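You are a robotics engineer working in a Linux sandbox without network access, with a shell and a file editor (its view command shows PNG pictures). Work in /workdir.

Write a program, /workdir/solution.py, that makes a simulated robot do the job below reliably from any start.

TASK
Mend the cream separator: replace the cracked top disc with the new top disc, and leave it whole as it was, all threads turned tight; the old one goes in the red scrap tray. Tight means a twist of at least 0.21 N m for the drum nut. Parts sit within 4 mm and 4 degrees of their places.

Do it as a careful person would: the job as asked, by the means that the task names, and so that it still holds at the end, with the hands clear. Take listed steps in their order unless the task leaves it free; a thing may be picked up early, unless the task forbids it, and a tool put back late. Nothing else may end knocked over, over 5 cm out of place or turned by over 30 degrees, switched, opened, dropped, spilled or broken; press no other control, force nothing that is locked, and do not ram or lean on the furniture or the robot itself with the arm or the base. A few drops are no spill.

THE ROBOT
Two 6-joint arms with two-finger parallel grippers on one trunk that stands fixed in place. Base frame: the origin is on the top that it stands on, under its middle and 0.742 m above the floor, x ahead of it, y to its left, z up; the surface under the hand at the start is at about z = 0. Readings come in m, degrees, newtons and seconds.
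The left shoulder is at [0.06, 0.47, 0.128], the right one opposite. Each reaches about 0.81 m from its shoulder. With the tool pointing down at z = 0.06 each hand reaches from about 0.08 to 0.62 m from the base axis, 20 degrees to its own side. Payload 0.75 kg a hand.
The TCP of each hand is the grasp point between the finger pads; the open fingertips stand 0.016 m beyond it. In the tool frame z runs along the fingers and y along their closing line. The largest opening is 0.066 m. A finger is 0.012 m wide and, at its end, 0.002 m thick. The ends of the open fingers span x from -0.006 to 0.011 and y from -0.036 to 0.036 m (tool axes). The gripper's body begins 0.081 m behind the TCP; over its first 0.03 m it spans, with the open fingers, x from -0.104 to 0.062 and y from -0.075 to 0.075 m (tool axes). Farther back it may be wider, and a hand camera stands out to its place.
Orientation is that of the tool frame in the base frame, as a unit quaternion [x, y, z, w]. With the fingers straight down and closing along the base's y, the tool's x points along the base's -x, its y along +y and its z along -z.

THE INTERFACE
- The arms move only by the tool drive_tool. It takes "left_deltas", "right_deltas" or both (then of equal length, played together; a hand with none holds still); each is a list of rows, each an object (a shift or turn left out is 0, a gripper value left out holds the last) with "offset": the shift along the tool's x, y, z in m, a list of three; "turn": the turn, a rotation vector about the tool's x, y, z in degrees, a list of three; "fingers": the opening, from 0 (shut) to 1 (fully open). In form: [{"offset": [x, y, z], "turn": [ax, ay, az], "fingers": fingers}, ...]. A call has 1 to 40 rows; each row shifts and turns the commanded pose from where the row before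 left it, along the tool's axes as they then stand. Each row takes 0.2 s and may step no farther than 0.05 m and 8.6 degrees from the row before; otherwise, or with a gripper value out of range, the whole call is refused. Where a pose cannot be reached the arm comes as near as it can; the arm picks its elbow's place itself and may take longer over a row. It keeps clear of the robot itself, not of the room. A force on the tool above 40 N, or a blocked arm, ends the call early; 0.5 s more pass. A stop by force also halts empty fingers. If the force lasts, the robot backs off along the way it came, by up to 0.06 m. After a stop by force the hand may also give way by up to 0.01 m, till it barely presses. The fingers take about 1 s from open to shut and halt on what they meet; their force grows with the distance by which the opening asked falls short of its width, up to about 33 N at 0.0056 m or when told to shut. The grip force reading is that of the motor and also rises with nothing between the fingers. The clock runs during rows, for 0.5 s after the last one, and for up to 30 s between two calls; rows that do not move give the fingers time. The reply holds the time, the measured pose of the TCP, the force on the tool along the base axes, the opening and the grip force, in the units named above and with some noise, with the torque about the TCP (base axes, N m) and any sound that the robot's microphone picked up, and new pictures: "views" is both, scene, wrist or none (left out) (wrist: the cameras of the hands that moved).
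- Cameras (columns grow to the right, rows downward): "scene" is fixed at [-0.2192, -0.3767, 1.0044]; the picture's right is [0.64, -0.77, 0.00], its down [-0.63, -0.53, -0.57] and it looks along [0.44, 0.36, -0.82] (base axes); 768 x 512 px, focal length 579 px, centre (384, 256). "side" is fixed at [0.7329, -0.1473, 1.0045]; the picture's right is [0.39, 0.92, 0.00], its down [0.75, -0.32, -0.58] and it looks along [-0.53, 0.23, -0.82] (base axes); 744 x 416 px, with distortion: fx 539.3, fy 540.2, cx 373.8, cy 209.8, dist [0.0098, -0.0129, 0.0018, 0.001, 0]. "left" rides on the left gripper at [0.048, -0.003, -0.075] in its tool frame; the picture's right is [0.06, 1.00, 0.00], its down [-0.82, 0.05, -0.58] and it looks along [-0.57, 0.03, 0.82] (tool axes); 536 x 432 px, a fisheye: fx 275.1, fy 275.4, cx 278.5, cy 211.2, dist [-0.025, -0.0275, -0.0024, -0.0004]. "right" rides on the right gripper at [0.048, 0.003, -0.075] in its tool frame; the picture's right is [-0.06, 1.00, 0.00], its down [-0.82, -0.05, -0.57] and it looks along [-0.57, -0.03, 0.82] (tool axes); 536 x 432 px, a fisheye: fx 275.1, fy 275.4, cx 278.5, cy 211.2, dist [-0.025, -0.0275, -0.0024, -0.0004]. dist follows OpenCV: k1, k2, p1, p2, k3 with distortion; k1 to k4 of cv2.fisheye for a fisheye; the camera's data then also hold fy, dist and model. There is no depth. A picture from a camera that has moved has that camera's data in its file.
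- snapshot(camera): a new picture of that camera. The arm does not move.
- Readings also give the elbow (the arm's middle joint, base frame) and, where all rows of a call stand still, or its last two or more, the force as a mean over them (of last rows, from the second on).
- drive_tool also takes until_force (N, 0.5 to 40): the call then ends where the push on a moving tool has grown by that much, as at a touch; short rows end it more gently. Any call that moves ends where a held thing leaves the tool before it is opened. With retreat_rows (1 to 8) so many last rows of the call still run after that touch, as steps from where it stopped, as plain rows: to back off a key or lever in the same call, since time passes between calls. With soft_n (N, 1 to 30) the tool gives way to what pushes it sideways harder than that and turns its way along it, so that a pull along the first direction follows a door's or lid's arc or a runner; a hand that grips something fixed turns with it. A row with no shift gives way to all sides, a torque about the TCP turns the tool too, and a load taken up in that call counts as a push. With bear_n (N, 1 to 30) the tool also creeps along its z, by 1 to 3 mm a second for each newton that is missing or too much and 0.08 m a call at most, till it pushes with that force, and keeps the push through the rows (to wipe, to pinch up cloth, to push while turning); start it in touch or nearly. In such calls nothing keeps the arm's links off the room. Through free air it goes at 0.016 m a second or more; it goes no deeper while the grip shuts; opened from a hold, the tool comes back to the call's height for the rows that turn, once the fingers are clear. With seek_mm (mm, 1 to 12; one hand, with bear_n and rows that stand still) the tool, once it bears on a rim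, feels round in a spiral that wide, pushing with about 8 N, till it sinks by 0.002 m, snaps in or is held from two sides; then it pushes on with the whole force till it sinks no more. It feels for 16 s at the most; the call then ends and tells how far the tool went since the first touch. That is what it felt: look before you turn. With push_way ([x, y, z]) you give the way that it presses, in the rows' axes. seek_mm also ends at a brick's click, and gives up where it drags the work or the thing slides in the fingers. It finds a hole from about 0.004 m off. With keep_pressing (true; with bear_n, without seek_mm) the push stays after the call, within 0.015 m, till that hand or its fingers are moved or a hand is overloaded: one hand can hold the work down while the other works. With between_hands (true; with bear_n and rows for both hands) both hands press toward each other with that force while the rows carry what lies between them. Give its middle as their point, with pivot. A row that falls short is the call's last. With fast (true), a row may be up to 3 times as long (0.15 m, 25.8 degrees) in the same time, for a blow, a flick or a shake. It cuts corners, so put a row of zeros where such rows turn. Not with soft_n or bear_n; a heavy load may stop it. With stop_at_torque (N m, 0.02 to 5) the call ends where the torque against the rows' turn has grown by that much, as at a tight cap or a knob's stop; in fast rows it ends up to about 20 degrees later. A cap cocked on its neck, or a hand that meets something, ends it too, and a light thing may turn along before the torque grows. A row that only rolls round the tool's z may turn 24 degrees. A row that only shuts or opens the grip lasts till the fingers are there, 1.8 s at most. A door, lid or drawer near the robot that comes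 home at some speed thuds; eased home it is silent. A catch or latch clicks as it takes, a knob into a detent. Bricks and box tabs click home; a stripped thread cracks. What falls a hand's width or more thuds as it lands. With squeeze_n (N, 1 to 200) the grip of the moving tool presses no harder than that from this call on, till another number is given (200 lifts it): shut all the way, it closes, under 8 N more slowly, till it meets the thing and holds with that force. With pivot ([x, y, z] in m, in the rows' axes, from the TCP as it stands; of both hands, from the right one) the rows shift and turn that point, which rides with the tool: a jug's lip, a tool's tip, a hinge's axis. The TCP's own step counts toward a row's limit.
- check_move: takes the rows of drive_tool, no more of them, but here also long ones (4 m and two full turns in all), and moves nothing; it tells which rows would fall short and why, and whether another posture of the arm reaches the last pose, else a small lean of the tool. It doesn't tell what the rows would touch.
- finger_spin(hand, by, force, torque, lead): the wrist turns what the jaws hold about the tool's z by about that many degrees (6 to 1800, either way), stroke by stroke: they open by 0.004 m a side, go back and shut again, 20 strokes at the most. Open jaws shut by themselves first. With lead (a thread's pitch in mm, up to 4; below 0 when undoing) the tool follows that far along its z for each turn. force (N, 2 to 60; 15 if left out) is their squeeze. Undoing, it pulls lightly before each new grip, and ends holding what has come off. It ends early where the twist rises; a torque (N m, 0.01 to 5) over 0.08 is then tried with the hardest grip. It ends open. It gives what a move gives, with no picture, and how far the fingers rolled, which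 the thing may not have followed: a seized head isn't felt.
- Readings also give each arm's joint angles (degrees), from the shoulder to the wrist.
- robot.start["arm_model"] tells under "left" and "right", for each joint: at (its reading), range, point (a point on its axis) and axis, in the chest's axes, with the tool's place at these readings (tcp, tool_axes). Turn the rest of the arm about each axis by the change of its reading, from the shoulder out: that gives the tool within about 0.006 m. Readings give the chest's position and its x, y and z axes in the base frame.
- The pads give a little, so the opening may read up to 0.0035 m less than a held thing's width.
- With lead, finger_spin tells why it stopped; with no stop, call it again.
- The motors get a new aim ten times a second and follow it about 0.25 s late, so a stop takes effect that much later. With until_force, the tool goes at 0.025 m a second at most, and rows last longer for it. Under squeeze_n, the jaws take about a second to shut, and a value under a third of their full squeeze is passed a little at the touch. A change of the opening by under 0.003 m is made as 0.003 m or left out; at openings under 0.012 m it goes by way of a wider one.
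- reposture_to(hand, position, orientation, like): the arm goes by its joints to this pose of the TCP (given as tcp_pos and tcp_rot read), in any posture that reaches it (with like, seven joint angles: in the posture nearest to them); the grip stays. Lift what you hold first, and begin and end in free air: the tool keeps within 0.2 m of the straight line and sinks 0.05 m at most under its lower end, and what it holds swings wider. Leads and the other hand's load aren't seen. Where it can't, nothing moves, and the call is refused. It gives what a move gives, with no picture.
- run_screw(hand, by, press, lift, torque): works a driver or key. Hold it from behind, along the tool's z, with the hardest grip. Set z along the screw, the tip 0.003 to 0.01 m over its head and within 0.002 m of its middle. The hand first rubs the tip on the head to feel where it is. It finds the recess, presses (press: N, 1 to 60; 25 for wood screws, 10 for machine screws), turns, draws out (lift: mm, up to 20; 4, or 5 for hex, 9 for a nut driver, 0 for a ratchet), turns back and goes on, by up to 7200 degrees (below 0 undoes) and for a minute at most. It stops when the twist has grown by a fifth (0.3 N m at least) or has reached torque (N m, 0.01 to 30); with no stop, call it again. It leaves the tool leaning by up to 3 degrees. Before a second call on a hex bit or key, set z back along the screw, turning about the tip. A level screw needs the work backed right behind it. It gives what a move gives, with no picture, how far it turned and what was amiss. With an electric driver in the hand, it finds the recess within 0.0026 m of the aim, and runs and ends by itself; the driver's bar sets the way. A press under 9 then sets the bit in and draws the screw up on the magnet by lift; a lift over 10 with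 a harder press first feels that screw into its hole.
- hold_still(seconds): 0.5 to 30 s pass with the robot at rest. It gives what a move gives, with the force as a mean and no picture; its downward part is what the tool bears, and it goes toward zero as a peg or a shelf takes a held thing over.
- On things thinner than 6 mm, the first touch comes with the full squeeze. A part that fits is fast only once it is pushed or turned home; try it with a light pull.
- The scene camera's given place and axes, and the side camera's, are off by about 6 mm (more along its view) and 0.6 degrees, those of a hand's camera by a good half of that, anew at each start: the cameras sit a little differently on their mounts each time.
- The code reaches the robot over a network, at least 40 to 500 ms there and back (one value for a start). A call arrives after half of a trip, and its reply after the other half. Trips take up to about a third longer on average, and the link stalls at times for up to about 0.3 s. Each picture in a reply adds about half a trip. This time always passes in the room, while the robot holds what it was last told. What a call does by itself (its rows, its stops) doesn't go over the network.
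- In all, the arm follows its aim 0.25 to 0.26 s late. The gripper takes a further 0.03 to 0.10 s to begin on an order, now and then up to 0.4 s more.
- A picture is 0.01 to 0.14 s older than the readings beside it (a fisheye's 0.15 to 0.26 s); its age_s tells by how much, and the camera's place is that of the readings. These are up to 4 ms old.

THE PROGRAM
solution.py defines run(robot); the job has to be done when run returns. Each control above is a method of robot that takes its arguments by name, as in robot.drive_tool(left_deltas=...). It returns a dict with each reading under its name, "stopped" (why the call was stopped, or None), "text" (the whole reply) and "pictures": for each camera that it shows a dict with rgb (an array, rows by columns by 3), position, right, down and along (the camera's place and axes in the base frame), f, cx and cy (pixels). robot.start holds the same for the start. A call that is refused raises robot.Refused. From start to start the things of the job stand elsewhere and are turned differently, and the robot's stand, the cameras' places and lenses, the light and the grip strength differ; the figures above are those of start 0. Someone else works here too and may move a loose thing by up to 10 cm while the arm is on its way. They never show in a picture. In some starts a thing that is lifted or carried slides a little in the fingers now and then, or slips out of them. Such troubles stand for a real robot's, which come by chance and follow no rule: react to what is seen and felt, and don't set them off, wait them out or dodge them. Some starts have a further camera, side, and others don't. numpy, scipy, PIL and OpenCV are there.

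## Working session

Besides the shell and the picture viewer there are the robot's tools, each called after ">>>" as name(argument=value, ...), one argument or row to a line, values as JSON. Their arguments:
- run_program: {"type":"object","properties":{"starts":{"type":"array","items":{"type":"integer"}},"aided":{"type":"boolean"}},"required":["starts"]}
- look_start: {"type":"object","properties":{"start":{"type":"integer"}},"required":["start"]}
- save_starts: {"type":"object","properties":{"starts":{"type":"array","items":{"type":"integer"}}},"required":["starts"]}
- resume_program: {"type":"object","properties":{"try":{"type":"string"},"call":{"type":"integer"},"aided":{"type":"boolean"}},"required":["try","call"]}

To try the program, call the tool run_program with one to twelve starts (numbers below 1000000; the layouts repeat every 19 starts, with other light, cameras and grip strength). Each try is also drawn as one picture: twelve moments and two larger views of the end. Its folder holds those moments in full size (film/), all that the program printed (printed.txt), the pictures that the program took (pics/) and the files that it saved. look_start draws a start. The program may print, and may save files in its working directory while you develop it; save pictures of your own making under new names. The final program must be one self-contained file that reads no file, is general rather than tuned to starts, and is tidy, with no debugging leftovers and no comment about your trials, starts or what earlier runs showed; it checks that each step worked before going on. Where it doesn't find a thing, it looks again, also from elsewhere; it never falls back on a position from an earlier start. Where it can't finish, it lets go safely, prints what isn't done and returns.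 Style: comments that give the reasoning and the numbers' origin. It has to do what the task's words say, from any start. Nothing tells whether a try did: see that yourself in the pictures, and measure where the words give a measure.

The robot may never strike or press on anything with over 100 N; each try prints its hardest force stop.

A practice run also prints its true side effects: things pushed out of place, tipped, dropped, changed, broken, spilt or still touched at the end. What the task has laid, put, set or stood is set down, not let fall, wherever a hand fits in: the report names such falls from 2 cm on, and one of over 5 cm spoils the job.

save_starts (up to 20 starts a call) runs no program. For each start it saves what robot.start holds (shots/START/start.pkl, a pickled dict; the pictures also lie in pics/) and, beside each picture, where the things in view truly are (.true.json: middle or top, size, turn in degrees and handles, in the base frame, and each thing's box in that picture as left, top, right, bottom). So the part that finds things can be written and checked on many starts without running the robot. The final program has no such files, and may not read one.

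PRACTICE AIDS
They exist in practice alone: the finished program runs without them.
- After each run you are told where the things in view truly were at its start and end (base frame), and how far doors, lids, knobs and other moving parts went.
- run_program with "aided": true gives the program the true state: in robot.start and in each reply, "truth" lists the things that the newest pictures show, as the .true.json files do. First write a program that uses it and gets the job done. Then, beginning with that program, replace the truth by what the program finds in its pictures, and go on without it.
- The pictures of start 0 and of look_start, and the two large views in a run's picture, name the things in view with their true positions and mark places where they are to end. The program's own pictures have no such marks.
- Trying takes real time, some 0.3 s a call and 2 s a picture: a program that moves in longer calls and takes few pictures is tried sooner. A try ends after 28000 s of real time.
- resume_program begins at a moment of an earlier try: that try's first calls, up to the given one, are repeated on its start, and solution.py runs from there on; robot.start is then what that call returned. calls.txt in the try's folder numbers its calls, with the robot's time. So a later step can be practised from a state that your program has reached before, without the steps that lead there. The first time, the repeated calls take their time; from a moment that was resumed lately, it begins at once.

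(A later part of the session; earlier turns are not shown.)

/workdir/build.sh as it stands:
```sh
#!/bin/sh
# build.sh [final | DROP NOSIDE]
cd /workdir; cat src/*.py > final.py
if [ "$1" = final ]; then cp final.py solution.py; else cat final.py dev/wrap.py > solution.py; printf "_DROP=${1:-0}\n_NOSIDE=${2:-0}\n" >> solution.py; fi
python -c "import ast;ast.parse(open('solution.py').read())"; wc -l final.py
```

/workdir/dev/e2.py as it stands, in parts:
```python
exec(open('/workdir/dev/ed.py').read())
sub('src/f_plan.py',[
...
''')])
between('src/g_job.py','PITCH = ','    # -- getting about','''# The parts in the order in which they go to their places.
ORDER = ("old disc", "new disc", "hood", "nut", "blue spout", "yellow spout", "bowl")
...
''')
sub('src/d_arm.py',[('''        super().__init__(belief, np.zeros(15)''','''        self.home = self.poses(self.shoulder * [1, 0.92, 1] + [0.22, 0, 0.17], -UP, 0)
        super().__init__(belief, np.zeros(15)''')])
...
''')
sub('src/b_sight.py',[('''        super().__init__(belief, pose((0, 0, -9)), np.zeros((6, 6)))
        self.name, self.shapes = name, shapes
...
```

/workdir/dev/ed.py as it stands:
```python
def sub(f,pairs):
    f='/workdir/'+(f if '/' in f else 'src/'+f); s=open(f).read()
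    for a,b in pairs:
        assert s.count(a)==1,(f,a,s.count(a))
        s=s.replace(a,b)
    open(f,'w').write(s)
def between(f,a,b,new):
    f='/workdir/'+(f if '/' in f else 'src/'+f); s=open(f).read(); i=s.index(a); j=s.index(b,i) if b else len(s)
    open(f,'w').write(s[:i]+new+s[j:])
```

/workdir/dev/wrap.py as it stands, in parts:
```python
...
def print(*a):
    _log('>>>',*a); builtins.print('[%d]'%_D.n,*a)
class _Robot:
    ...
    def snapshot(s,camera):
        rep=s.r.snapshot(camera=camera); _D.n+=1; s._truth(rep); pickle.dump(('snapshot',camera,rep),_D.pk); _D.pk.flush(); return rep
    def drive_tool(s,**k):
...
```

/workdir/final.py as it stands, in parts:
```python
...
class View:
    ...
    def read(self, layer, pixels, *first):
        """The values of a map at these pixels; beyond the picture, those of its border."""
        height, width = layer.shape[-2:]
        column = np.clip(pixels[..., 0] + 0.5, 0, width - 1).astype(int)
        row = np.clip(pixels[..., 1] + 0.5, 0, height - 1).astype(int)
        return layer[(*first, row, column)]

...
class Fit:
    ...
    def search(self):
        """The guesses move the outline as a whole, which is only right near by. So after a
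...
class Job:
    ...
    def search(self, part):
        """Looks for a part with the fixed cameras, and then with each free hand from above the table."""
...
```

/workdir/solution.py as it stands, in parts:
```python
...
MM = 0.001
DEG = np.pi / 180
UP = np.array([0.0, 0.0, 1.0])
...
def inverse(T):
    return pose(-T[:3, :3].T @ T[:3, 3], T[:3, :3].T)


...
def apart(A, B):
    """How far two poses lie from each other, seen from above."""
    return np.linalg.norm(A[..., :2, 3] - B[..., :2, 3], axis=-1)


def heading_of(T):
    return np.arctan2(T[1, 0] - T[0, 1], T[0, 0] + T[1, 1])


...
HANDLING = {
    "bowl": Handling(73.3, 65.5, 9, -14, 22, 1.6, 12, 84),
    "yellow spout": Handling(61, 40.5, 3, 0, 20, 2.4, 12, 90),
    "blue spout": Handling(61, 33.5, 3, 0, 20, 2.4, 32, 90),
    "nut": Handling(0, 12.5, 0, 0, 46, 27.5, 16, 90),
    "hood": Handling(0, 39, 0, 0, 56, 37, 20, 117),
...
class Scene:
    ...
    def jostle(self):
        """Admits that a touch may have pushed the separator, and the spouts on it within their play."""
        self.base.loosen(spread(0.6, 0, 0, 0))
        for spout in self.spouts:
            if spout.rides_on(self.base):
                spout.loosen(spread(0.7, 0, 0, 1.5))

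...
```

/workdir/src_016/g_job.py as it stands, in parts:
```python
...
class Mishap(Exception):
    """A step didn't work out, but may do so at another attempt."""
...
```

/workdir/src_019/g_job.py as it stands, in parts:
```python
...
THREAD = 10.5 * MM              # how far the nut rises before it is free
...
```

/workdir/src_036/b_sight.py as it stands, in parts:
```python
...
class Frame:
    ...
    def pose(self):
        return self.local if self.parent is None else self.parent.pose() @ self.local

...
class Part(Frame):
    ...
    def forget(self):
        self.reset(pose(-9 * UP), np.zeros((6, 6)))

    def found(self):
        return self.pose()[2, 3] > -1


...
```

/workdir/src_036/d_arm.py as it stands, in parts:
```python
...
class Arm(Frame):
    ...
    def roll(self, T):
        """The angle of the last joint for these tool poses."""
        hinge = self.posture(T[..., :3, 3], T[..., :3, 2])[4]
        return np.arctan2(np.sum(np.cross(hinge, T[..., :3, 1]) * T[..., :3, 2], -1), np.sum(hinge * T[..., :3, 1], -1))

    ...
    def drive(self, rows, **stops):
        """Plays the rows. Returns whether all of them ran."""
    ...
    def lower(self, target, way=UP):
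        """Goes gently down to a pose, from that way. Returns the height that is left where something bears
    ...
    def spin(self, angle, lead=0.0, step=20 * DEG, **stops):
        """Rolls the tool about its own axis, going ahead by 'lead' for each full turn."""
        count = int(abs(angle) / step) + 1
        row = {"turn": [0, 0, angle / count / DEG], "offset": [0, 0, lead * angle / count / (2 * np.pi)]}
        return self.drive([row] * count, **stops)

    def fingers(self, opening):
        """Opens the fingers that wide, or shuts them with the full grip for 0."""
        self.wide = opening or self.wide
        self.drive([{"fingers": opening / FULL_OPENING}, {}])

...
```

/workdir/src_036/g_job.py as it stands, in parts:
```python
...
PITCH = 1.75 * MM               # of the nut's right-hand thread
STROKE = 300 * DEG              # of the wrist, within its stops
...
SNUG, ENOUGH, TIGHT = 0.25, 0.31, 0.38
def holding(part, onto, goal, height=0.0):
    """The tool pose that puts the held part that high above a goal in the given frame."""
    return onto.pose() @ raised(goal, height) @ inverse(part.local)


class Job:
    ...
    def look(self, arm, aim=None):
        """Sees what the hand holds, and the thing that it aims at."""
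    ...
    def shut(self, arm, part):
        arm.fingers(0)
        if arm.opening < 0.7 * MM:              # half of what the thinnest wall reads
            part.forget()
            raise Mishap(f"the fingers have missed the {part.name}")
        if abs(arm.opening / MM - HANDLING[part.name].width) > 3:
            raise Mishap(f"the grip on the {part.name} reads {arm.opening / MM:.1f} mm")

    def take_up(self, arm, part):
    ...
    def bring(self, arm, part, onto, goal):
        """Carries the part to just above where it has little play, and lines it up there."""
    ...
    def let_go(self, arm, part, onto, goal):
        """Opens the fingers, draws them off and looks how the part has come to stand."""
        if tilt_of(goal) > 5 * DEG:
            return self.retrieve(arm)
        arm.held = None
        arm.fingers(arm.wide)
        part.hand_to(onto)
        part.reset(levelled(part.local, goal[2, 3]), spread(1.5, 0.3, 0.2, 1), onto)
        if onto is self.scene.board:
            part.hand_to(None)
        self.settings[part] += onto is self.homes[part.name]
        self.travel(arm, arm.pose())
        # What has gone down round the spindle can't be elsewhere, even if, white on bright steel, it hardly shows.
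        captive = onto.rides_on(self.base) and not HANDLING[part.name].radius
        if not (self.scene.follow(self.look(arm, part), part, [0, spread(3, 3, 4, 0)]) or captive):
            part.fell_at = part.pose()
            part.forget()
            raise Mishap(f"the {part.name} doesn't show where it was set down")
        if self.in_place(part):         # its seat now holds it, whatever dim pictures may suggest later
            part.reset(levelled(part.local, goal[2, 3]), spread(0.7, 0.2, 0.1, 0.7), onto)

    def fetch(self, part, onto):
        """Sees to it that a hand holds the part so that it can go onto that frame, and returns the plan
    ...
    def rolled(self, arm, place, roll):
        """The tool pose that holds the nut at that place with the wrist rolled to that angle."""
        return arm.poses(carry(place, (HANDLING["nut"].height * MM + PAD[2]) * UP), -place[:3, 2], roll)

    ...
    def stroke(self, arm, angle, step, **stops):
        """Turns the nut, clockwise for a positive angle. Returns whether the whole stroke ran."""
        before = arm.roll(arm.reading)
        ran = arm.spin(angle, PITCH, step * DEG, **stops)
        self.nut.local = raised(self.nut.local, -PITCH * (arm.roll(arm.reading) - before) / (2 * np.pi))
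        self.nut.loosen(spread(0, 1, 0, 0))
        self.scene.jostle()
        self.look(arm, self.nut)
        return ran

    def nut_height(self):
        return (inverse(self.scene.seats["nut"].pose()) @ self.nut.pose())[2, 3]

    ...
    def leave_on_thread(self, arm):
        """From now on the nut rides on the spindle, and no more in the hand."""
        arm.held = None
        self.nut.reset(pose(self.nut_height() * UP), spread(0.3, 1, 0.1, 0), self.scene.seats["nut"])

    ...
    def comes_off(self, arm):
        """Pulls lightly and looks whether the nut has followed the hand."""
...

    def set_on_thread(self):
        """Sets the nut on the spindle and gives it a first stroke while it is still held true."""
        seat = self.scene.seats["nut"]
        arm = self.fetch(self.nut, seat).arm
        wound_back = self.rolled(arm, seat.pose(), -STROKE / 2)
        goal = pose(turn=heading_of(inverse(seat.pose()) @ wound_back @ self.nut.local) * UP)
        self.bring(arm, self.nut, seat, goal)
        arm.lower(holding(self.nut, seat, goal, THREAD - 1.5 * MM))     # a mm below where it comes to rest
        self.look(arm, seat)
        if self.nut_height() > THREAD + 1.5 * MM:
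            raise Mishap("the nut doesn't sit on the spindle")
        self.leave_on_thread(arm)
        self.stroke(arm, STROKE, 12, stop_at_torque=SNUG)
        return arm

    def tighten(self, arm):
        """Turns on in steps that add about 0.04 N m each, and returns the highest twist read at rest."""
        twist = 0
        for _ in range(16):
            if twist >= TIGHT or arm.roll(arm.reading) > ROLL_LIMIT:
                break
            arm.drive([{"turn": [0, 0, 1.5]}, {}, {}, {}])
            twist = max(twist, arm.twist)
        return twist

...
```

View /workdir/v/a.png

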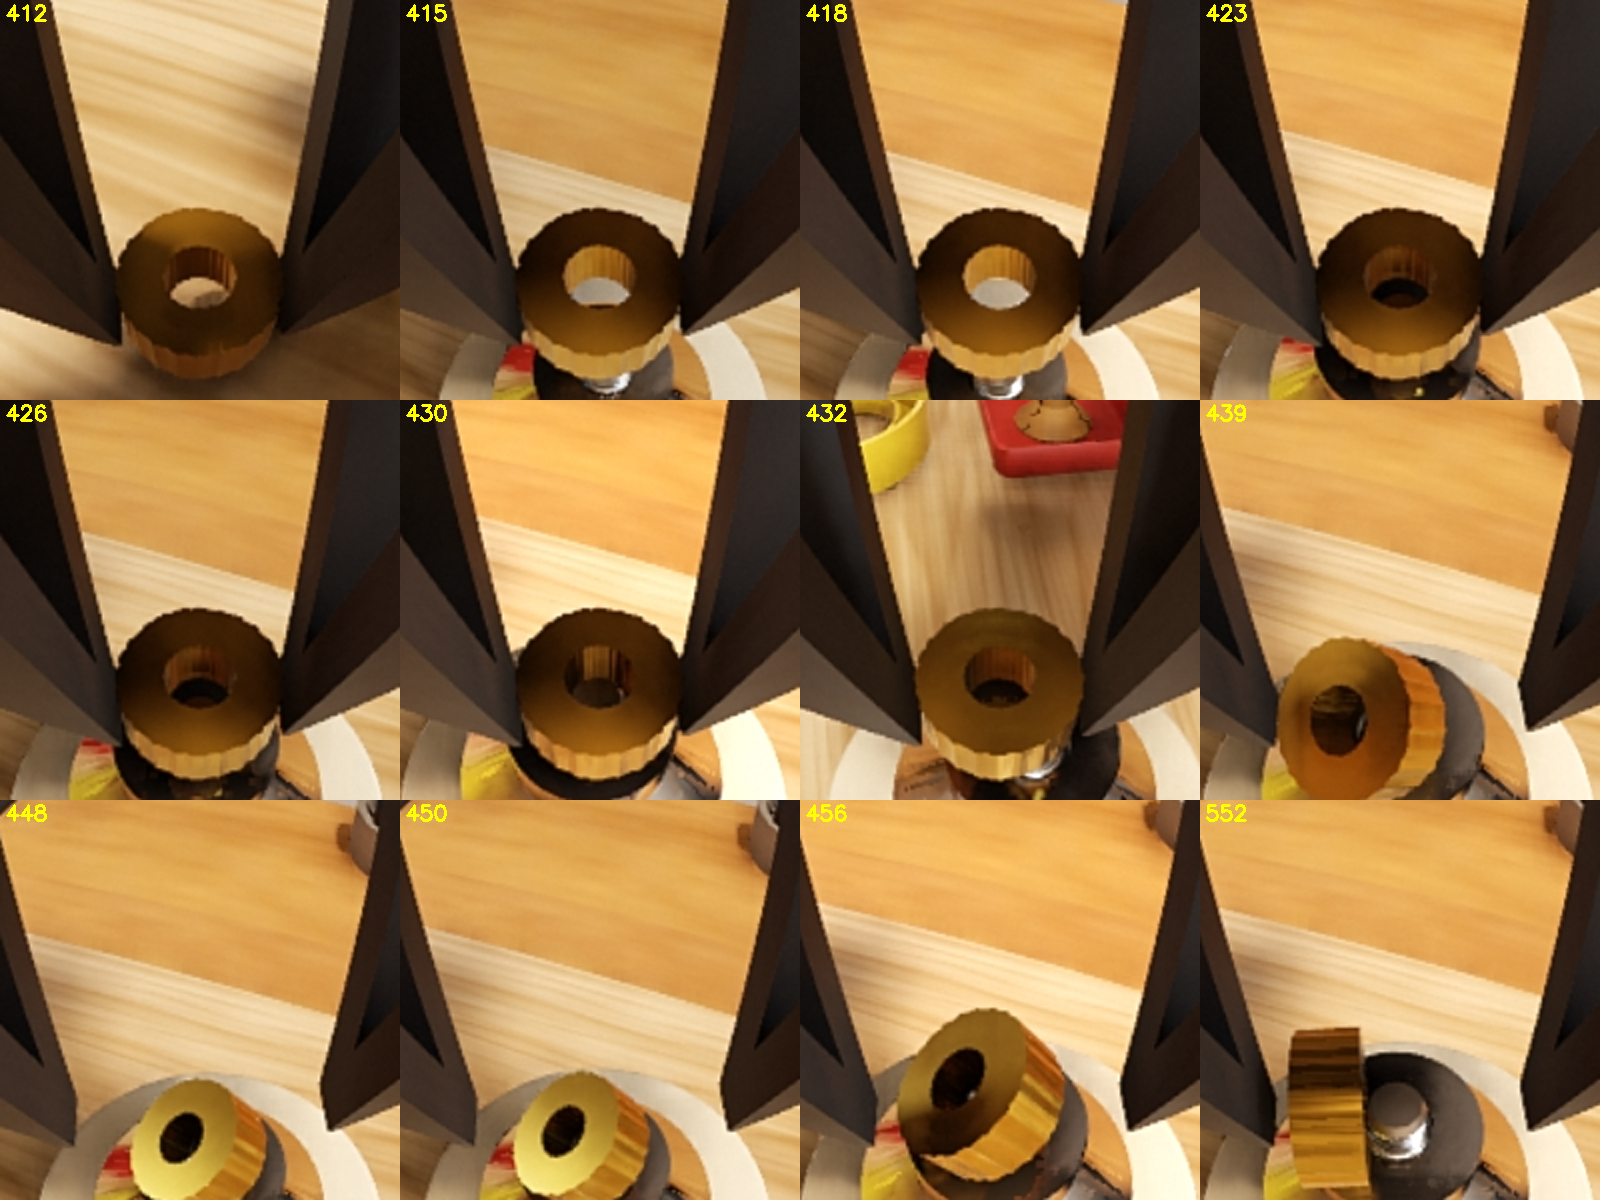

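```bash
cd /workdir && python - <<'EOF'
import glob,re
rows=[]
for f in sorted(glob.glob('runs/0[23][0-9]_*/log.txt')):
    if f<'runs/025': continue
    L=open(f).read().split('\n')
    for i,l in enumerate(L):
        if re.search(r'== \d+ set_on_thread',l):
            j=i
            while j<len(L) and not re.search(r'== \d+ leave_on_thread|>>> Looking',L[j]): j+=1
            if j>=len(L) or 'Looking' in L[j]:
                if j<len(L) and 'sit on' in L[j]:
                    h=[x for x in L[i:j] if 'held rel aim' in x][-1]; print('NOT',f[5:20],re.sub(r' +',' ',h))
                continue
            h=[x for x in L[i:j] if 'held rel aim' in x][-1]
            lo=[x for x in L[i:j] if 'until_force' in x][-1]
            v=[float(x) for x in re.findall(r'-?\d+\.\d*',h)]
            nuts=[float(re.search(r'NUT (-?[\d.]+)',x).group(1)) for x in L[j:j+400] if 'NUT ' in x][:4]
            st=[x for x in L[j:j+6] if 'stop_at_torque' in x][0]
            p0=[float(x) for x in re.search(r'-> \[([^]]*)\]',lo).group(1).split()]; p1=[float(x) for x in re.search(r'-> \[([^]]*)\]',st).group(1).split()]
            F=re.search(r'F \[([^]]*)\]',lo).group(1); F1=re.search(r'F \[([^]]*)\]',st).group(1)
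            rows.append((v[2],'%s side %.1f h %.1f tilt %.1f F[%s] -> moved %s F[%s] nuts %s'%(f[5:20],(v[0]**2+v[1]**2)**.5,v[2],(v[3]**2+v[4]**2)**.5,F,[round(b-a,1) for a,b in zip(p0,p1)],F1,nuts),(v[0]**2+v[1]**2)**.5,nuts))
import numpy as np
print(len(rows)); print('h',np.percentile([r[0] for r in rows],[0,5,25,50,75,95,100])); print('side',np.percentile([r[2] for r in rows],[0,5,25,50,75,95,100]).round(1))
for k in range(3): print('after stroke',k,np.percentile([r[3][k] for r in rows if len(r[3])>k],[0,5,25,50,75,95,100]))
for r in sorted(rows,key=lambda r:-r[0])[:10]: print(r[1])
print()
for r in sorted(rows,key=lambda r:-r[3][0])[:8]: print(r[1])
EOF
```

```text
NOT 034_start610012  held rel aim [ 2.5 -0.9 12.2] [-1.7 -0.4 79.7]
77
h [ 8.9   9.48  9.7   9.9  10.1  10.32 11.9 ]
side [0.  0.1 0.2 0.4 0.6 1.1 2.5]
after stroke 0 [ 7.5  7.7  8.1  8.3  8.6  9.  11.9]
after stroke 1 [6.1  6.2  6.6  6.9  7.1  7.42 9.  ]
after stroke 2 [4.7  4.8  5.2  5.5  5.7  5.92 7.5 ]
036_start610004 side 2.0 h 11.9 tilt 3.0 F[1.4, -1.8, 11.7] -> moved [1.6, -0.1, -3.5] F[2.3, -2.6, 5.6] nuts [8.5, 6.7, 5.4, 3.9]
034_start610001 side 2.5 h 10.9 tilt 0.9 F[3.8, 3.3, 12.6] -> moved [-2.0, 2.6, -3.8] F[4.8, 4.7, 8.7] nuts [8.4, 7.1, 5.5, 4.0]
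034_start610012 side 0.3 h 10.5 tilt 0.4 F[2.3, -3.8, 5.5] -> moved [1.5, 1.7, -1.3] F[1.2, -0.6, 0.8] nuts [8.3, 7.0, 5.3, 4.0]
036_start620002 side 0.6 h 10.4 tilt 0.8 F[2.2, -3.7, 4.7] -> moved [1.6, 1.0, -1.7] F[0.5, -1.8, -2.4] nuts [8.6, 6.7, 5.2, 3.9]
025_start200010 side 0.0 h 10.3 tilt 0.4 F[-7.4, 11.5, 7.8] -> moved [0.4, 0.4, -2.2] F[-4.9, 7.9, 10.1] nuts [8.3, 6.7, 5.5, 4.0]
027_start400005 side 0.3 h 10.3 tilt 0.9 F[-1.6, 1.3, 5.1] -> moved [1.1, 0.4, -2.9] F[-1.9, 1.5, 7.7] nuts [7.7, 6.1, 4.7, 3.3]
034_start610004 side 0.4 h 10.3 tilt 0.7 F[2.5, -2.9, 7.7] -> moved [1.1, 0.4, -1.2] F[1.1, -1.5, -1.1] nuts [8.0, 6.6, 5.2, 3.8]
026_start200001 side 0.7 h 10.2 tilt 0.4 F[-1.7, 5.2, 2.5] -> moved [1.6, 1.1, -1.6] F[0.7, 2.7, 6.4] nuts [7.7, 6.2, 4.8, 3.3]
026_start300003 side 0.9 h 10.2 tilt 0.7 F[-0.1, -0.3, 9.2] -> moved [0.0, 0.4, -2.1] F[-1.8, 2.5, 1.8] nuts [7.9, 6.4, 5.0, 3.6]
027_start400004 side 0.2 h 10.2 tilt 0.8 F[3.1, -3.3, 12.0] -> moved [0.5, 0.2, -1.6] F[2.2, -1.7, 8.2] nuts [8.5, 6.8, 5.3, 3.9]

027_start400009 side 0.2 h 9.9 tilt 1.2 F[-2.3, -3.3, -5.5] -> moved [-1.1, 0.5, 0.8] F[2.3, 2.8, 6.9] nuts [11.9, 8.9, 7.3, 5.8]
036_start600003 side 0.1 h 10.1 tilt 1.1 F[-1.6, -2.3, -5.2] -> moved [-1.4, 0.9, 0.3] F[0.3, -0.1, 0.4] nuts [11.5, 9.0, 7.5, 6.1]
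028_start400012 side 0.4 h 10.1 tilt 1.0 F[0.9, -0.1, 5.9] -> moved [-1.5, 1.0, -2.7] F[4.3, 2.3, 9.5] nuts [9.0, 7.2, 5.6, 4.2]
030_start600001 side 0.3 h 9.7 tilt 1.4 F[2.8, 5.2, -2.1] -> moved [-1.4, 0.7, -0.7] F[1.4, 2.5, -7.7] nuts [9.0, 7.1, 5.8, 4.3]
034_start610009 side 1.1 h 9.5 tilt 0.9 F[2.8, 6.0, -1.2] -> moved [0.8, -0.9, -1.5] F[3.5, 5.3, -0.6] nuts [9.0, 7.2, 5.6, 4.3]
030_start600003 side 0.4 h 9.8 tilt 1.1 F[2.6, 2.8, 7.4] -> moved [-1.0, 0.4, -1.1] F[1.0, -0.9, 3.2] nuts [8.9, 7.2, 5.7, 4.3]
025_start200012 side 0.7 h 9.8 tilt 0.9 F[3.0, 3.4, 3.2] -> moved [-2.9, 1.2, -1.6] F[0.8, 1.3, -1.5] nuts [8.8, 7.1, 5.7, 4.2]
026_start300002 side 0.1 h 9.9 tilt 0.9 F[-0.4, -1.4, -3.9] -> moved [-3.0, 2.1, -1.0] F[1.0, 2.1, 2.6] nuts [8.8, 7.6, 6.0, 4.6]
```

```bash
cd /workdir && cat > /tmp/t_stroke.py <<'EOF'
import numpy as np
def show(r): print(r['clock'], r['right_tcp_pos'], 'F', r['right_wrist_force'], r['right_opening'], r['right_joint angles'][-1], r.get('stopped'))
def nut(robot):
    r=robot.snapshot(camera='right')
    print('   ',[(t['name'],t['centre'],t['tilt']) for t in r.get('truth',[]) if 'nut' in t['name'] or 'base' in t['name']])
def run(robot):
    r=robot.drive_tool(right_deltas=[{},{}],views='none'); show(r); nut(robot)
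    rows=[{'turn':[0,0,300/26],'offset':[0,0,0.00175*300/26/360]}]*26
    r=robot.drive_tool(right_deltas=rows,stop_at_torque=0.25,views='none',**EXTRA); show(r); nut(robot)
    r=robot.drive_tool(right_deltas=[{},{}],views='none'); show(r)
EOF
(cat /tmp/t_stroke.py; echo "EXTRA={}") > solution.py
```

```text
(no output)
```

>>> resume_program(
  try="037_start700012",
  call=389,
  aided=true,
)

```text
start 700012: the program ran to its end; ended at 765 s after 5 calls; force stops 0; side effects: cs nut is still touched; picture: runs/038_start700012/film.png
truly, at the start (base frame, m): new top disc middle [0.206, -0.109, 0.029], turned 54.0 degrees; skim milk spout middle [0.346, -0.03, 0.102], turned 110.0 degrees; cream spout middle [0.346, -0.079, 0.139], turned -110.0 degrees; milk bowl middle [0.355, -0.055, 0.193], turned -90.0 degrees; scrap top [0.27, -0.35, 0.016], turned -90.0 degrees; separator base middle [0.355, -0.055, 0.084], turned -90.0 degrees; red scrap tray middle [0.27, -0.35, 0.026], turned -90.0 degrees; separator board middle [0.355, -0.055, 0.006], turned -90.0 degrees
truly, at the end (base frame, m): new top disc middle [0.354, -0.054, 0.119], turned 39.0 degrees; drum hood middle [0.355, -0.056, 0.123], turned -90.0 degrees; skim milk spout middle [0.423, 0.129, 0.032], turned 91.0 degrees; cream spout middle [0.413, -0.368, 0.036], turned -120.0 degrees; milk bowl middle [0.267, 0.244, 0.05], turned -89.0 degrees; drum nut middle [0.361, -0.06, 0.162], turned -48.0 degrees; cracked top disc middle [0.271, -0.349, 0.033], turned -125.0 degrees; scrap top [0.27, -0.35, 0.016], turned -90.0 degrees; separator base middle [0.355, -0.055, 0.084], turned -90.0 degrees; separator board middle [0.355, -0.055, 0.006], turned -90.0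 degrees; red scrap tray middle [0.27, -0.35, 0.026], turned -90.0 degrees; separator leaflet middle [0.638, 0.173, 0.133], turned -90.0 degrees
755.7 [0.3576, -0.0528, 0.1756] F [2.4, 4.8, 8.5] 0.0289 -152.2 None
    [('drum nut', [0.357, -0.053, 0.162], 0), ('separator base', [0.355, -0.055, 0.084], 0)]
762.5 [0.3618, -0.0587, 0.1755] F [1.5, -0.7, 6.9] 0.0289 147.2 None
    [('drum nut', [0.361, -0.06, 0.162], 1), ('separator base', [0.355, -0.055, 0.084], 0)]
764.5 [0.3617, -0.0586, 0.1755] F [1.4, -0.1, 7.4] 0.0289 147.3 None
```

```bash
cd /workdir && for r in 036_start600003 027_start400009; do echo $r; n=$(grep -n "== [0-9]* leave_on_thread" runs/$r/log.txt | tail -1 | cut -d: -f1); sed -n $((n-8)),$((n+3))p runs/$r/log.txt | sed -E 's/ T \[[^]]*\]//; s/  +/ /g' | cut -c1-170; done; sed -i 's/^def show(r).*/def show(r): print(r["clock"], r[S+"_tcp_pos"], "F", r[S+"_wrist_force"], r[S+"_opening"], r[S+"_joint angles"][-1], r.get("stopped"))/; s/right_deltas=\[{},{}\]/**{S+"_deltas":[{},{}]}/g; s/right_deltas=rows/**{S+"_deltas":rows}/; s/camera=.right./camera=S/' /tmp/t_stroke.py; cat /tmp/t_stroke.py
```

```text
036_start600003
 lower left 1.1
 see hand True 19/0.89/n87/z4.0 nut [358.5 -57. 154.4] tilt 1.0 yaw 129.7 [err [ 2. -1. -1.] tilt 0 yaw -85.0] 
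 == 398 sight right 
 see hand True 53/0.78/n298/z1.5 base [358.6 -57.2 12.3] tilt 0.2 yaw -0.1 [err [ 2. -1. 0.] tilt 0 yaw -91.0] 
 see hand False 6/0.66/n20/z0.5 6/0.66/n20/z0.5 PIPE yellow spout [ 447.1 -189.4 12.5] tilt 0.4 yaw -149.9 [err [ 3. -0. -0.] tilt 0 yaw -150.0] seat -110.2
 PIPE TURN yellow spout 3 0.80
 see hand True 7/0.68/n20/z0.8 PIPE yellow spout [ 447.2 -189.4 12.4] tilt 0.4 yaw -149.9 [err [ 3. -0. -0.] tilt 0 yaw -150.0] seat -110.2
 held rel aim [ 0.1 -0.1 10.1] [ -0.8 -0.7 129.7]
 == 398 leave_on_thread right
 == 398 stroke right 
 399 804s r 26 d [0. 0. 1.5] [ 0. 0. 300.] {'stop_at_torque': 0.25} -> [359.2 -58.4 175.4] F [0.3, -0.1, 0.4] op 26.6 33.3 j 145.4 
 == 400 sight right nut
027_start400009
 399 768s r 3 d [ 0.5 -0.1 2. ] [-0.1 -0. 0. ] {'until_force': 10} -> [359.4 -58.1 171.9] F [-2.1, -3.5, 0.5] op 27.0 33.1 j -150.3 
 400 769s r 3 d [ 0.4 -0.1 2. ] [-0.1 -0. 0. ] {'until_force': 10} -> [359.4 -58.1 171.9] F [-2.3, -3.3, -5.5] op 27.0 33.0 j -150.3 stopped in row 3 (right hand): the fo
 lower left 2.0
 see hand True 27/0.93/n80/z0.6 nut [359.1 -53.8 154.4] tilt 1.0 yaw 114.2 [err [ 4. 1. -1.] tilt 0 yaw -90.0] 
 == 401 sight right 
 see hand True 53/0.77/n305/z1.1 base [359.3 -53.7 12.3] tilt 0.2 yaw 0.0 [err [4. 1. 0.] tilt 0 yaw -90.0] 
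 see hand True 10/0.76/n25/z0.3 PIPE yellow spout [ 452.6 -188.6 12.7] tilt 0.3 yaw -149.3 [err [5. 2. 0.] tilt 0 yaw -149.0] seat -109.8
 held rel aim [ 0.1 -0.2 9.9] [ -0.4 -1.1 114. ]
 == 401 leave_on_thread right
 == 401 stroke right 
 402 776s r 26 d [0. 0. 1.5] [ 0. 0. 300.] {'stop_at_torque': 0.25} -> [358.3 -57.6 172.7] F [2.3, 2.8, 6.9] op 26.7 33.6 j 149.0 
 == 403 sight right nut
import numpy as np
def show(r): print(r["clock"], r[S+"_tcp_pos"], "F", r[S+"_wrist_force"], r[S+"_opening"], r[S+"_joint angles"][-1], r.get("stopped"))
def nut(robot):
    r=robot.snapshot(camera=S)
    print('   ',[(t['name'],t['centre'],t['tilt']) for t in r.get('truth',[]) if 'nut' in t['name'] or 'base' in t['name']])
def run(robot):
    r=robot.drive_tool(**{S+"_deltas":[{},{}]},views='none'); show(r); nut(robot)
    rows=[{'turn':[0,0,300/26],'offset':[0,0,0.00175*300/26/360]}]*26
    r=robot.drive_tool(**{S+"_deltas":rows},stop_at_torque=0.25,views='none',**EXTRA); show(r); nut(robot)
    r=robot.drive_tool(**{S+"_deltas":[{},{}]},views='none'); show(r)
```

```bash
cd /workdir && cat > /tmp/e4.py <<'EOF'
exec(open('/workdir/dev/ed.py').read())
between('src/g_job.py','    def set_on_thread(self):','    def tighten(self, arm):','''    def set_on_thread(self):
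        """Sets the nut on the spindle, and doesn't let go of it until the thread has it. It has to sink
        into the thread's lead first: on the flat tip beside that, 2 mm higher, it would wander off."""
        seat = self.scene.seats["nut"]
        arm = self.fetch(self.nut, seat).arm
        wound_back = self.rolled(arm, seat.pose(), -STROKE / 2)
        goal = pose(turn=heading_of(inverse(seat.pose()) @ wound_back @ self.nut.local) * UP)
        self.bring(arm, self.nut, seat, goal)
        arm.lower(holding(self.nut, seat, goal, THREAD - 1.5 * MM))     # a mm below where it comes to rest
        self.look(arm, seat)
        if self.nut_height() > THREAD + 0.6 * MM or apart(self.nut.pose(), seat.pose()) > 2 * MM:
            raise Mishap("the nut doesn't sit on the spindle")
        arm.spin(STROKE, PITCH, 12 * DEG, stop_at_torque=SNUG, bear_n=3)
        self.scene.jostle()
        self.look(arm, seat)
        if self.nut_height() > THREAD - 1 * MM and self.comes_off(arm):
            raise Mishap("the nut hasn't taken its thread")
        self.leave_on_thread(arm)
        return arm

''')
sub('src/g_job.py',[('''        arm.fingers(0)
        if arm.opening < 0.7 * MM:              # half of what the thinnest wall reads
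            part.forget()
            raise Mishap(f"the fingers have missed the {part.name}")
        if abs(arm.opening / MM - HANDLING[part.name].width) > 3:
            raise Mishap(f"the grip on the {part.name} reads {arm.opening / MM:.1f} mm")
''','''        """Grips the part. Empty fingers read less than 0.7 mm, which is half of the thinnest wall."""
        arm.fingers(0)
        if arm.opening < 0.7 * MM or abs(arm.opening / MM - HANDLING[part.name].width) > 3:
            part.lose()
            raise Mishap(f"the grip on the {part.name} reads {arm.opening / MM:.1f} mm")
'''),
('''            part.fell_at = part.pose()
            part.forget()
''','''            part.lose()
'''),
('''        """Turns the nut, clockwise for a positive angle. Returns whether the whole stroke ran."""
        before = arm.roll(arm.reading)
        ran = arm.spin(angle, PITCH, step * DEG, **stops)
''','''        """Turns the nut on its thread, clockwise for a positive angle."""
        before = arm.roll(arm.reading)
        arm.spin(angle, PITCH, step * DEG, **stops)
'''),
('''        self.look(arm, self.nut)
        return ran
''','''        self.look(arm, self.nut)
''')])
sub('src/d_arm.py',[('''        return self.drive([row] * count, **stops)
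''','''        self.drive([row] * count, **stops)
''')])
sub('src/b_sight.py',[('''    def found(self):
''','''    def lose(self):
        """It has to be found anew, and may have fallen over."""
        self.fell_at = self.pose()
        self.forget()

    def found(self):
''')])
EOF
python /tmp/e4.py && grep -n "\.spin(\|self\.stroke(" src/*.py; (cat /tmp/t_stroke.py; echo "EXTRA={'bear_n':3}; S='right'") > solution.py
```

```text
src/g_job.py:261:            arm.spin(roll - arm.roll(arm.reading))
src/g_job.py:268:        arm.spin(angle, PITCH, step * DEG, **stops)
src/g_job.py:296:            self.stroke(arm, -STROKE, 20 if stroke else 8)
src/g_job.py:327:        arm.spin(STROKE, PITCH, 12 * DEG, stop_at_torque=SNUG, bear_n=3)
src/g_job.py:351:            self.stroke(arm, STROKE, 12 if self.nut_height() > 2.5 * MM else 3, stop_at_torque=SNUG)
```

>>> resume_program(
  try="036_start600003",
  call=398,
  aided=true,
)

```text
start 600003: the program ran to its end; ended at 808 s after 5 calls; force stops 0; side effects: cs nut is still touched; picture: runs/039_start600003/film.png
truly, at the start (base frame, m): new top disc middle [0.176, -0.202, 0.024], turned -79.0 degrees; skim milk spout middle [0.346, -0.031, 0.102], turned 110.0 degrees; cream spout middle [0.346, -0.079, 0.139], turned -110.0 degrees; milk bowl middle [0.355, -0.055, 0.193], turned -90.0 degrees; scrap top [0.27, -0.35, 0.016], turned -90.0 degrees; red scrap tray middle [0.27, -0.35, 0.026], turned -90.0 degrees; separator base middle [0.355, -0.055, 0.084], turned -90.0 degrees
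truly, at the end (base frame, m): new top disc middle [0.356, -0.056, 0.119], turned -109.0 degrees; drum hood middle [0.357, -0.056, 0.123], turned -92.0 degrees; skim milk spout middle [0.343, 0.275, 0.032], turned 119.0 degrees; cream spout middle [0.421, -0.202, 0.036], turned -150.0 degrees; milk bowl middle [0.434, -0.353, 0.05], turned -150.0 degrees; drum nut middle [0.356, -0.056, 0.159], turned -25.0 degrees; cracked top disc middle [0.27, -0.35, 0.033], turned -122.0 degrees; scrap top [0.27, -0.35, 0.016], turned -90.0 degrees; separator base middle [0.356, -0.056, 0.084], turned -91.0 degrees; separator board middle [0.355, -0.055, 0.006], turned -90.0 degrees; red scrap tray middle [0.27, -0.35, 0.026], turned -90.0 degrees; separator leaflet middle [0.633, 0.184, 0.133], turned -90.0 degrees
798.8 [0.3604, -0.0598, 0.1756] F [-1.8, -2.5, -2.8] 0.0266 -154.3 None
    [('drum nut', [0.355, -0.057, 0.161], 0), ('separator base', [0.356, -0.056, 0.084], 0)]
805.5 [0.3586, -0.059, 0.172] F [1.5, 2.3, 5.0] 0.0274 145.2 None
    [('drum nut', [0.356, -0.056, 0.159], 0), ('separator base', [0.356, -0.056, 0.084], 0)]
807.4 [0.3587, -0.059, 0.172] F [0.7, 1.7, 6.1] 0.0274 145.3 None
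```

```bash
cd /workdir && ./build.sh 0 0.3 && awk 'length>120' src/*.py; cp -r src src_040; python - <<'EOF'
import cv2,numpy as np
a=cv2.imread('runs/037_start700002/film.png'); b=cv2.imread('runs/037_start700010/film.png')
cv2.imwrite('v/a.png',np.hstack([a,b])[::,::])
EOF
```

```text
1857 final.py
```

View /workdir/v/a.png

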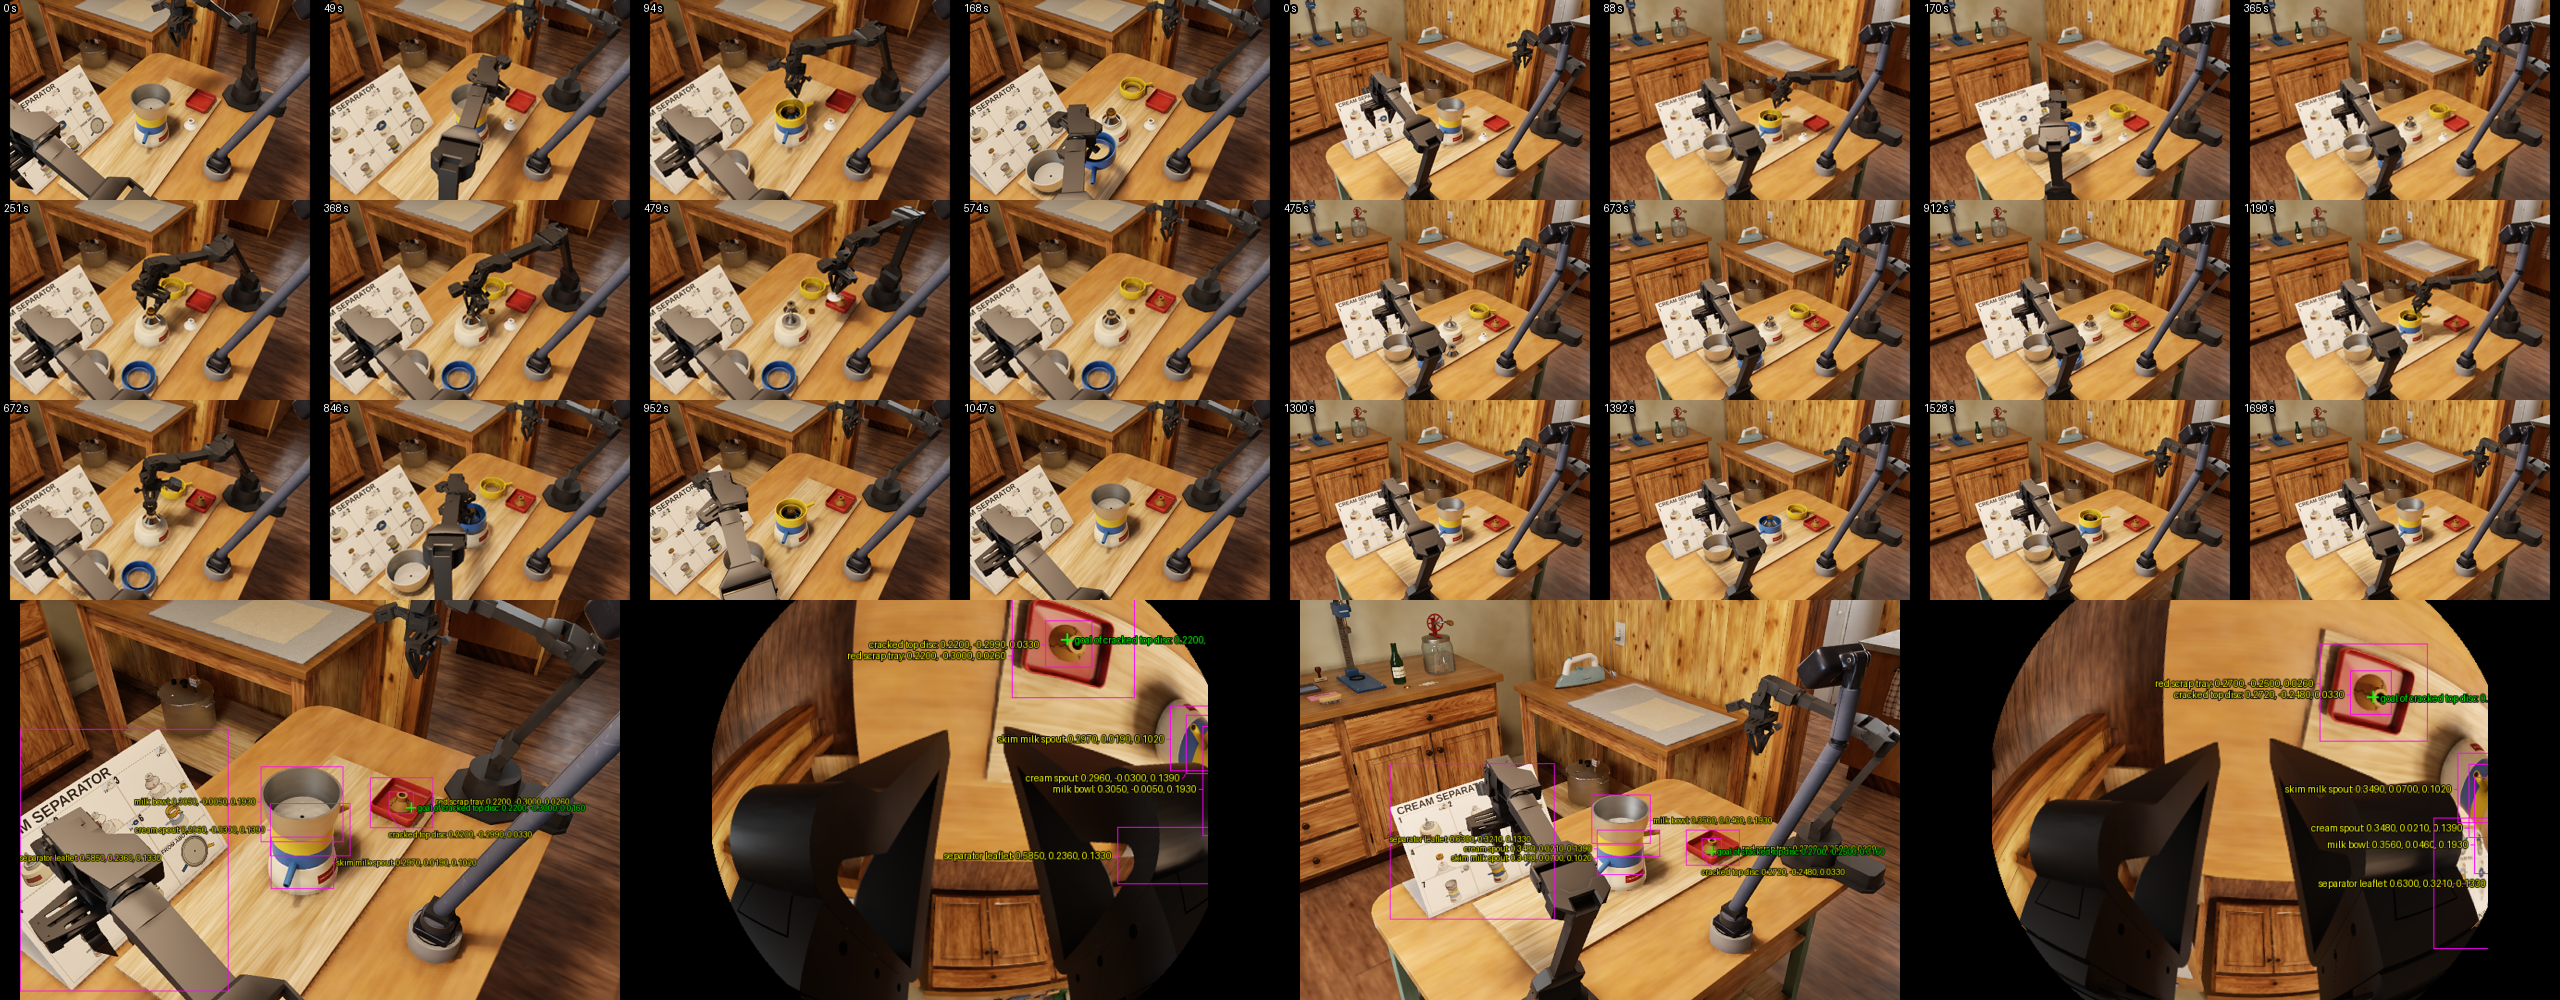

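>>> run_program(
  starts=[700012,610004,610001,600003,400009,700010],
  aided=true,
)

```text
start 700012: the program ran to its end; ended at 1290 s after 647 calls; force stops 0; side effects: none; picture: runs/040_start700012/film.png
truly, at the start (base frame, m): new top disc middle [0.206, -0.109, 0.029], turned 54.0 degrees; skim milk spout middle [0.346, -0.03, 0.102], turned 110.0 degrees; cream spout middle [0.346, -0.079, 0.139], turned -110.0 degrees; milk bowl middle [0.355, -0.055, 0.193], turned -90.0 degrees; scrap top [0.27, -0.35, 0.016], turned -90.0 degrees; separator base middle [0.355, -0.055, 0.084], turned -90.0 degrees; red scrap tray middle [0.27, -0.35, 0.026], turned -90.0 degrees; separator board middle [0.355, -0.055, 0.006], turned -90.0 degrees
truly, at the end (base frame, m): new top disc middle [0.355, -0.053, 0.119], turned 35.0 degrees; skim milk spout middle [0.346, -0.03, 0.102], turned 110.0 degrees; cream spout middle [0.346, -0.079, 0.139], turned -109.0 degrees; milk bowl middle [0.356, -0.054, 0.193], turned -98.0 degrees; cracked top disc middle [0.273, -0.349, 0.033], turned -123.0 degrees; scrap top [0.271, -0.35, 0.016], turned -90.0 degrees; red scrap tray middle [0.271, -0.35, 0.026], turned -90.0 degrees
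NO SIDE
[559] Looking again, since the bowl has slipped out of the fingers.
[564] LOCATE bowl 2 56 [263. 236.  50.] tilt 0 true ([0.259, 0.236, 0.05], 0, 0)
[580] Looking again, since the bowl has slipped out of the fingers.
[585] LOCATE bowl 2 58 [267. 235.  50.] tilt 0 true ([0.262, 0.235, 0.05], 0, 0)
[647] The separator is mended.
calls 647 clock 1289.4 real 1695 cpu 176

start 610004: the program ran to its end; ended at 955 s after 624 calls; force stops 0; side effects: none; picture: runs/040_start610004/film.png
truly, at the start (base frame, m): new top disc middle [0.235, -0.095, 0.029], turned 18.0 degrees; skim milk spout middle [0.346, 0.069, 0.102], turned 110.0 degrees; cream spout middle [0.346, 0.021, 0.139], turned -110.0 degrees; milk bowl middle [0.355, 0.045, 0.193], turned -90.0 degrees; scrap top [0.27, -0.25, 0.016], turned -90.0 degrees; red scrap tray middle [0.27, -0.25, 0.026], turned -90.0 degrees; separator leaflet middle [0.631, 0.27, 0.133], turned -91.0 degrees
truly, at the end (base frame, m): skim milk spout middle [0.347, 0.069, 0.102], turned 109.0 degrees; cream spout middle [0.347, 0.02, 0.139], turned -109.0 degrees; milk bowl middle [0.355, 0.044, 0.193], turned -90.0 degrees; cracked top disc middle [0.272, -0.249, 0.033], turned -92.0 degrees; scrap top [0.27, -0.25, 0.016], turned -90.0 degrees; red scrap tray middle [0.27, -0.25, 0.026], turned -90.0 degrees; separator leaflet middle [0.631, 0.27, 0.133], turned -91.0 degrees
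[624] The separator is mended.
calls 624 clock 955.2 real 1325 cpu 90

start 610001: the program ran to its end; ended at 1028 s after 614 calls; force stops 0; side effects: none; picture: runs/040_start610001/film.png
truly, at the start (base frame, m): new top disc middle [0.214, -0.145, 0.029], turned 161.0 degrees; skim milk spout middle [0.346, -0.03, 0.102], turned 110.0 degrees; cream spout middle [0.346, -0.079, 0.139], turned -110.0 degrees; milk bowl middle [0.355, -0.055, 0.193], turned -90.0 degrees; scrap top [0.27, -0.35, 0.016], turned -90.0 degrees; separator base middle [0.355, -0.055, 0.084], turned -90.0 degrees; red scrap tray middle [0.27, -0.35, 0.026], turned -90.0 degrees; separator board middle [0.355, -0.055, 0.006], turned -90.0 degrees
truly, at the end (base frame, m): drum hood middle [0.355, -0.057, 0.123], turned -92.0 degrees; skim milk spout middle [0.346, -0.031, 0.102], turned 110.0 degrees; cream spout middle [0.346, -0.08, 0.139], turned -110.0 degrees; milk bowl middle [0.356, -0.055, 0.193], turned -90.0 degrees; drum nut middle [0.355, -0.056, 0.15], turned -126.0 degrees; cracked top disc middle [0.273, -0.35, 0.033], turned -122.0 degrees; scrap top [0.27, -0.35, 0.016], turned -90.0 degrees; red scrap tray middle [0.27, -0.35, 0.026], turned -90.0 degrees
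[614] The separator is mended.
calls 614 clock 1028.1 real 1424 cpu 85

start 600003: the program ran to its end; ended at 1176 s after 625 calls; force stops 0; side effects: none; picture: runs/040_start600003/film.png
truly, at the start (base frame, m): new top disc middle [0.176, -0.202, 0.024], turned -79.0 degrees; skim milk spout middle [0.346, -0.031, 0.102], turned 110.0 degrees; cream spout middle [0.346, -0.079, 0.139], turned -110.0 degrees; milk bowl middle [0.355, -0.055, 0.193], turned -90.0 degrees; scrap top [0.27, -0.35, 0.016], turned -90.0 degrees; red scrap tray middle [0.27, -0.35, 0.026], turned -90.0 degrees; separator base middle [0.355, -0.055, 0.084], turned -90.0 degrees
truly, at the end (base frame, m): drum hood middle [0.355, -0.053, 0.123], turned -93.0 degrees; skim milk spout middle [0.346, -0.029, 0.102], turned 111.0 degrees; cream spout middle [0.346, -0.077, 0.139], turned -110.0 degrees; milk bowl middle [0.356, -0.053, 0.193], turned -90.0 degrees; drum nut middle [0.355, -0.053, 0.15], turned -137.0 degrees; cracked top disc middle [0.272, -0.35, 0.033], turned -124.0 degrees; scrap top [0.27, -0.35, 0.016], turned -90.0 degrees; red scrap tray middle [0.27, -0.35, 0.026], turned -90.0 degrees
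[113] The blue spout is held up 10 mm above its place.
[113] Looking again, since the blue spout doesn't go down.
[625] The separator is mended.
calls 625 clock 1175.9 real 1544 cpu 99

start 400009: the program ran to its end; ended at 1413 s after 707 calls; force stops 0; side effects: none; picture: runs/040_start400009/film.png
truly, at the start (base frame, m): new top disc middle [0.176, -0.202, 0.024], turned -79.0 degrees; skim milk spout middle [0.346, -0.031, 0.102], turned 110.0 degrees; cream spout middle [0.346, -0.079, 0.139], turned -110.0 degrees; milk bowl middle [0.355, -0.055, 0.193], turned -90.0 degrees; scrap top [0.27, -0.35, 0.016], turned -90.0 degrees; red scrap tray middle [0.27, -0.35, 0.026], turned -90.0 degrees; separator base middle [0.355, -0.055, 0.084], turned -90.0 degrees; separator board middle [0.355, -0.055, 0.006], turned -90.0 degrees
truly, at the end (base frame, m): drum hood middle [0.355, -0.056, 0.123], turned -90.0 degrees; skim milk spout middle [0.346, -0.031, 0.102], turned 110.0 degrees; cream spout middle [0.346, -0.08, 0.139], turned -110.0 degrees; milk bowl middle [0.355, -0.055, 0.193], turned -83.0 degrees; drum nut middle [0.355, -0.055, 0.15], turned -99.0 degrees; cracked top disc middle [0.271, -0.35, 0.033], turned -126.0 degrees; scrap top [0.27, -0.35, 0.016], turned -90.0 degrees; red scrap tray middle [0.27, -0.35, 0.026], turned -90.0 degrees
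[291] Looking again, since the new disc doesn't show where it was.
[312] Looking again, since the new disc has slipped out of the fingers.
[319] LOCATE new disc 3 39 [ 141. -125.   15.] tilt 1 true ([0.138, -0.124, 0.017], 0, 0)
[659] Looking again, since the bowl has slipped out of the fingers.
[665] LOCATE bowl 3 57 [ 397. -497.   40.] tilt 0 true ([0.394, -0.499, 0.038], 0, 0)
[707] The separator is mended.
calls 707 clock 1412.9 real 1818 cpu 158

start 700010: the program ran to its end; ended at 979 s after 629 calls; force stops 0; side effects: none; picture: runs/040_start700010/film.png
truly, at the start (base frame, m): new top disc middle [0.228, -0.093, 0.029], turned -164.0 degrees; skim milk spout middle [0.346, 0.069, 0.102], turned 110.0 degrees; cream spout middle [0.346, 0.021, 0.139], turned -110.0 degrees; milk bowl middle [0.355, 0.045, 0.193], turned -90.0 degrees; scrap top [0.27, -0.25, 0.016], turned -90.0 degrees; red scrap tray middle [0.27, -0.25, 0.026], turned -90.0 degrees; separator leaflet middle [0.63, 0.321, 0.133], turned -91.0 degrees
truly, at the end (base frame, m): skim milk spout middle [0.347, 0.069, 0.102], turned 110.0 degrees; cream spout middle [0.347, 0.021, 0.139], turned -110.0 degrees; milk bowl middle [0.355, 0.044, 0.193], turned -89.0 degrees; cracked top disc middle [0.271, -0.249, 0.033], turned -94.0 degrees; scrap top [0.27, -0.25, 0.016], turned -90.0 degrees; red scrap tray middle [0.27, -0.25, 0.026], turned -90.0 degrees; separator leaflet middle [0.63, 0.321, 0.133], turned -91.0 degrees
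[298] Looking again, since the new disc doesn't show where it was.
[629] The separator is mended.
calls 629 clock 979.3 real 1367 cpu 91
```

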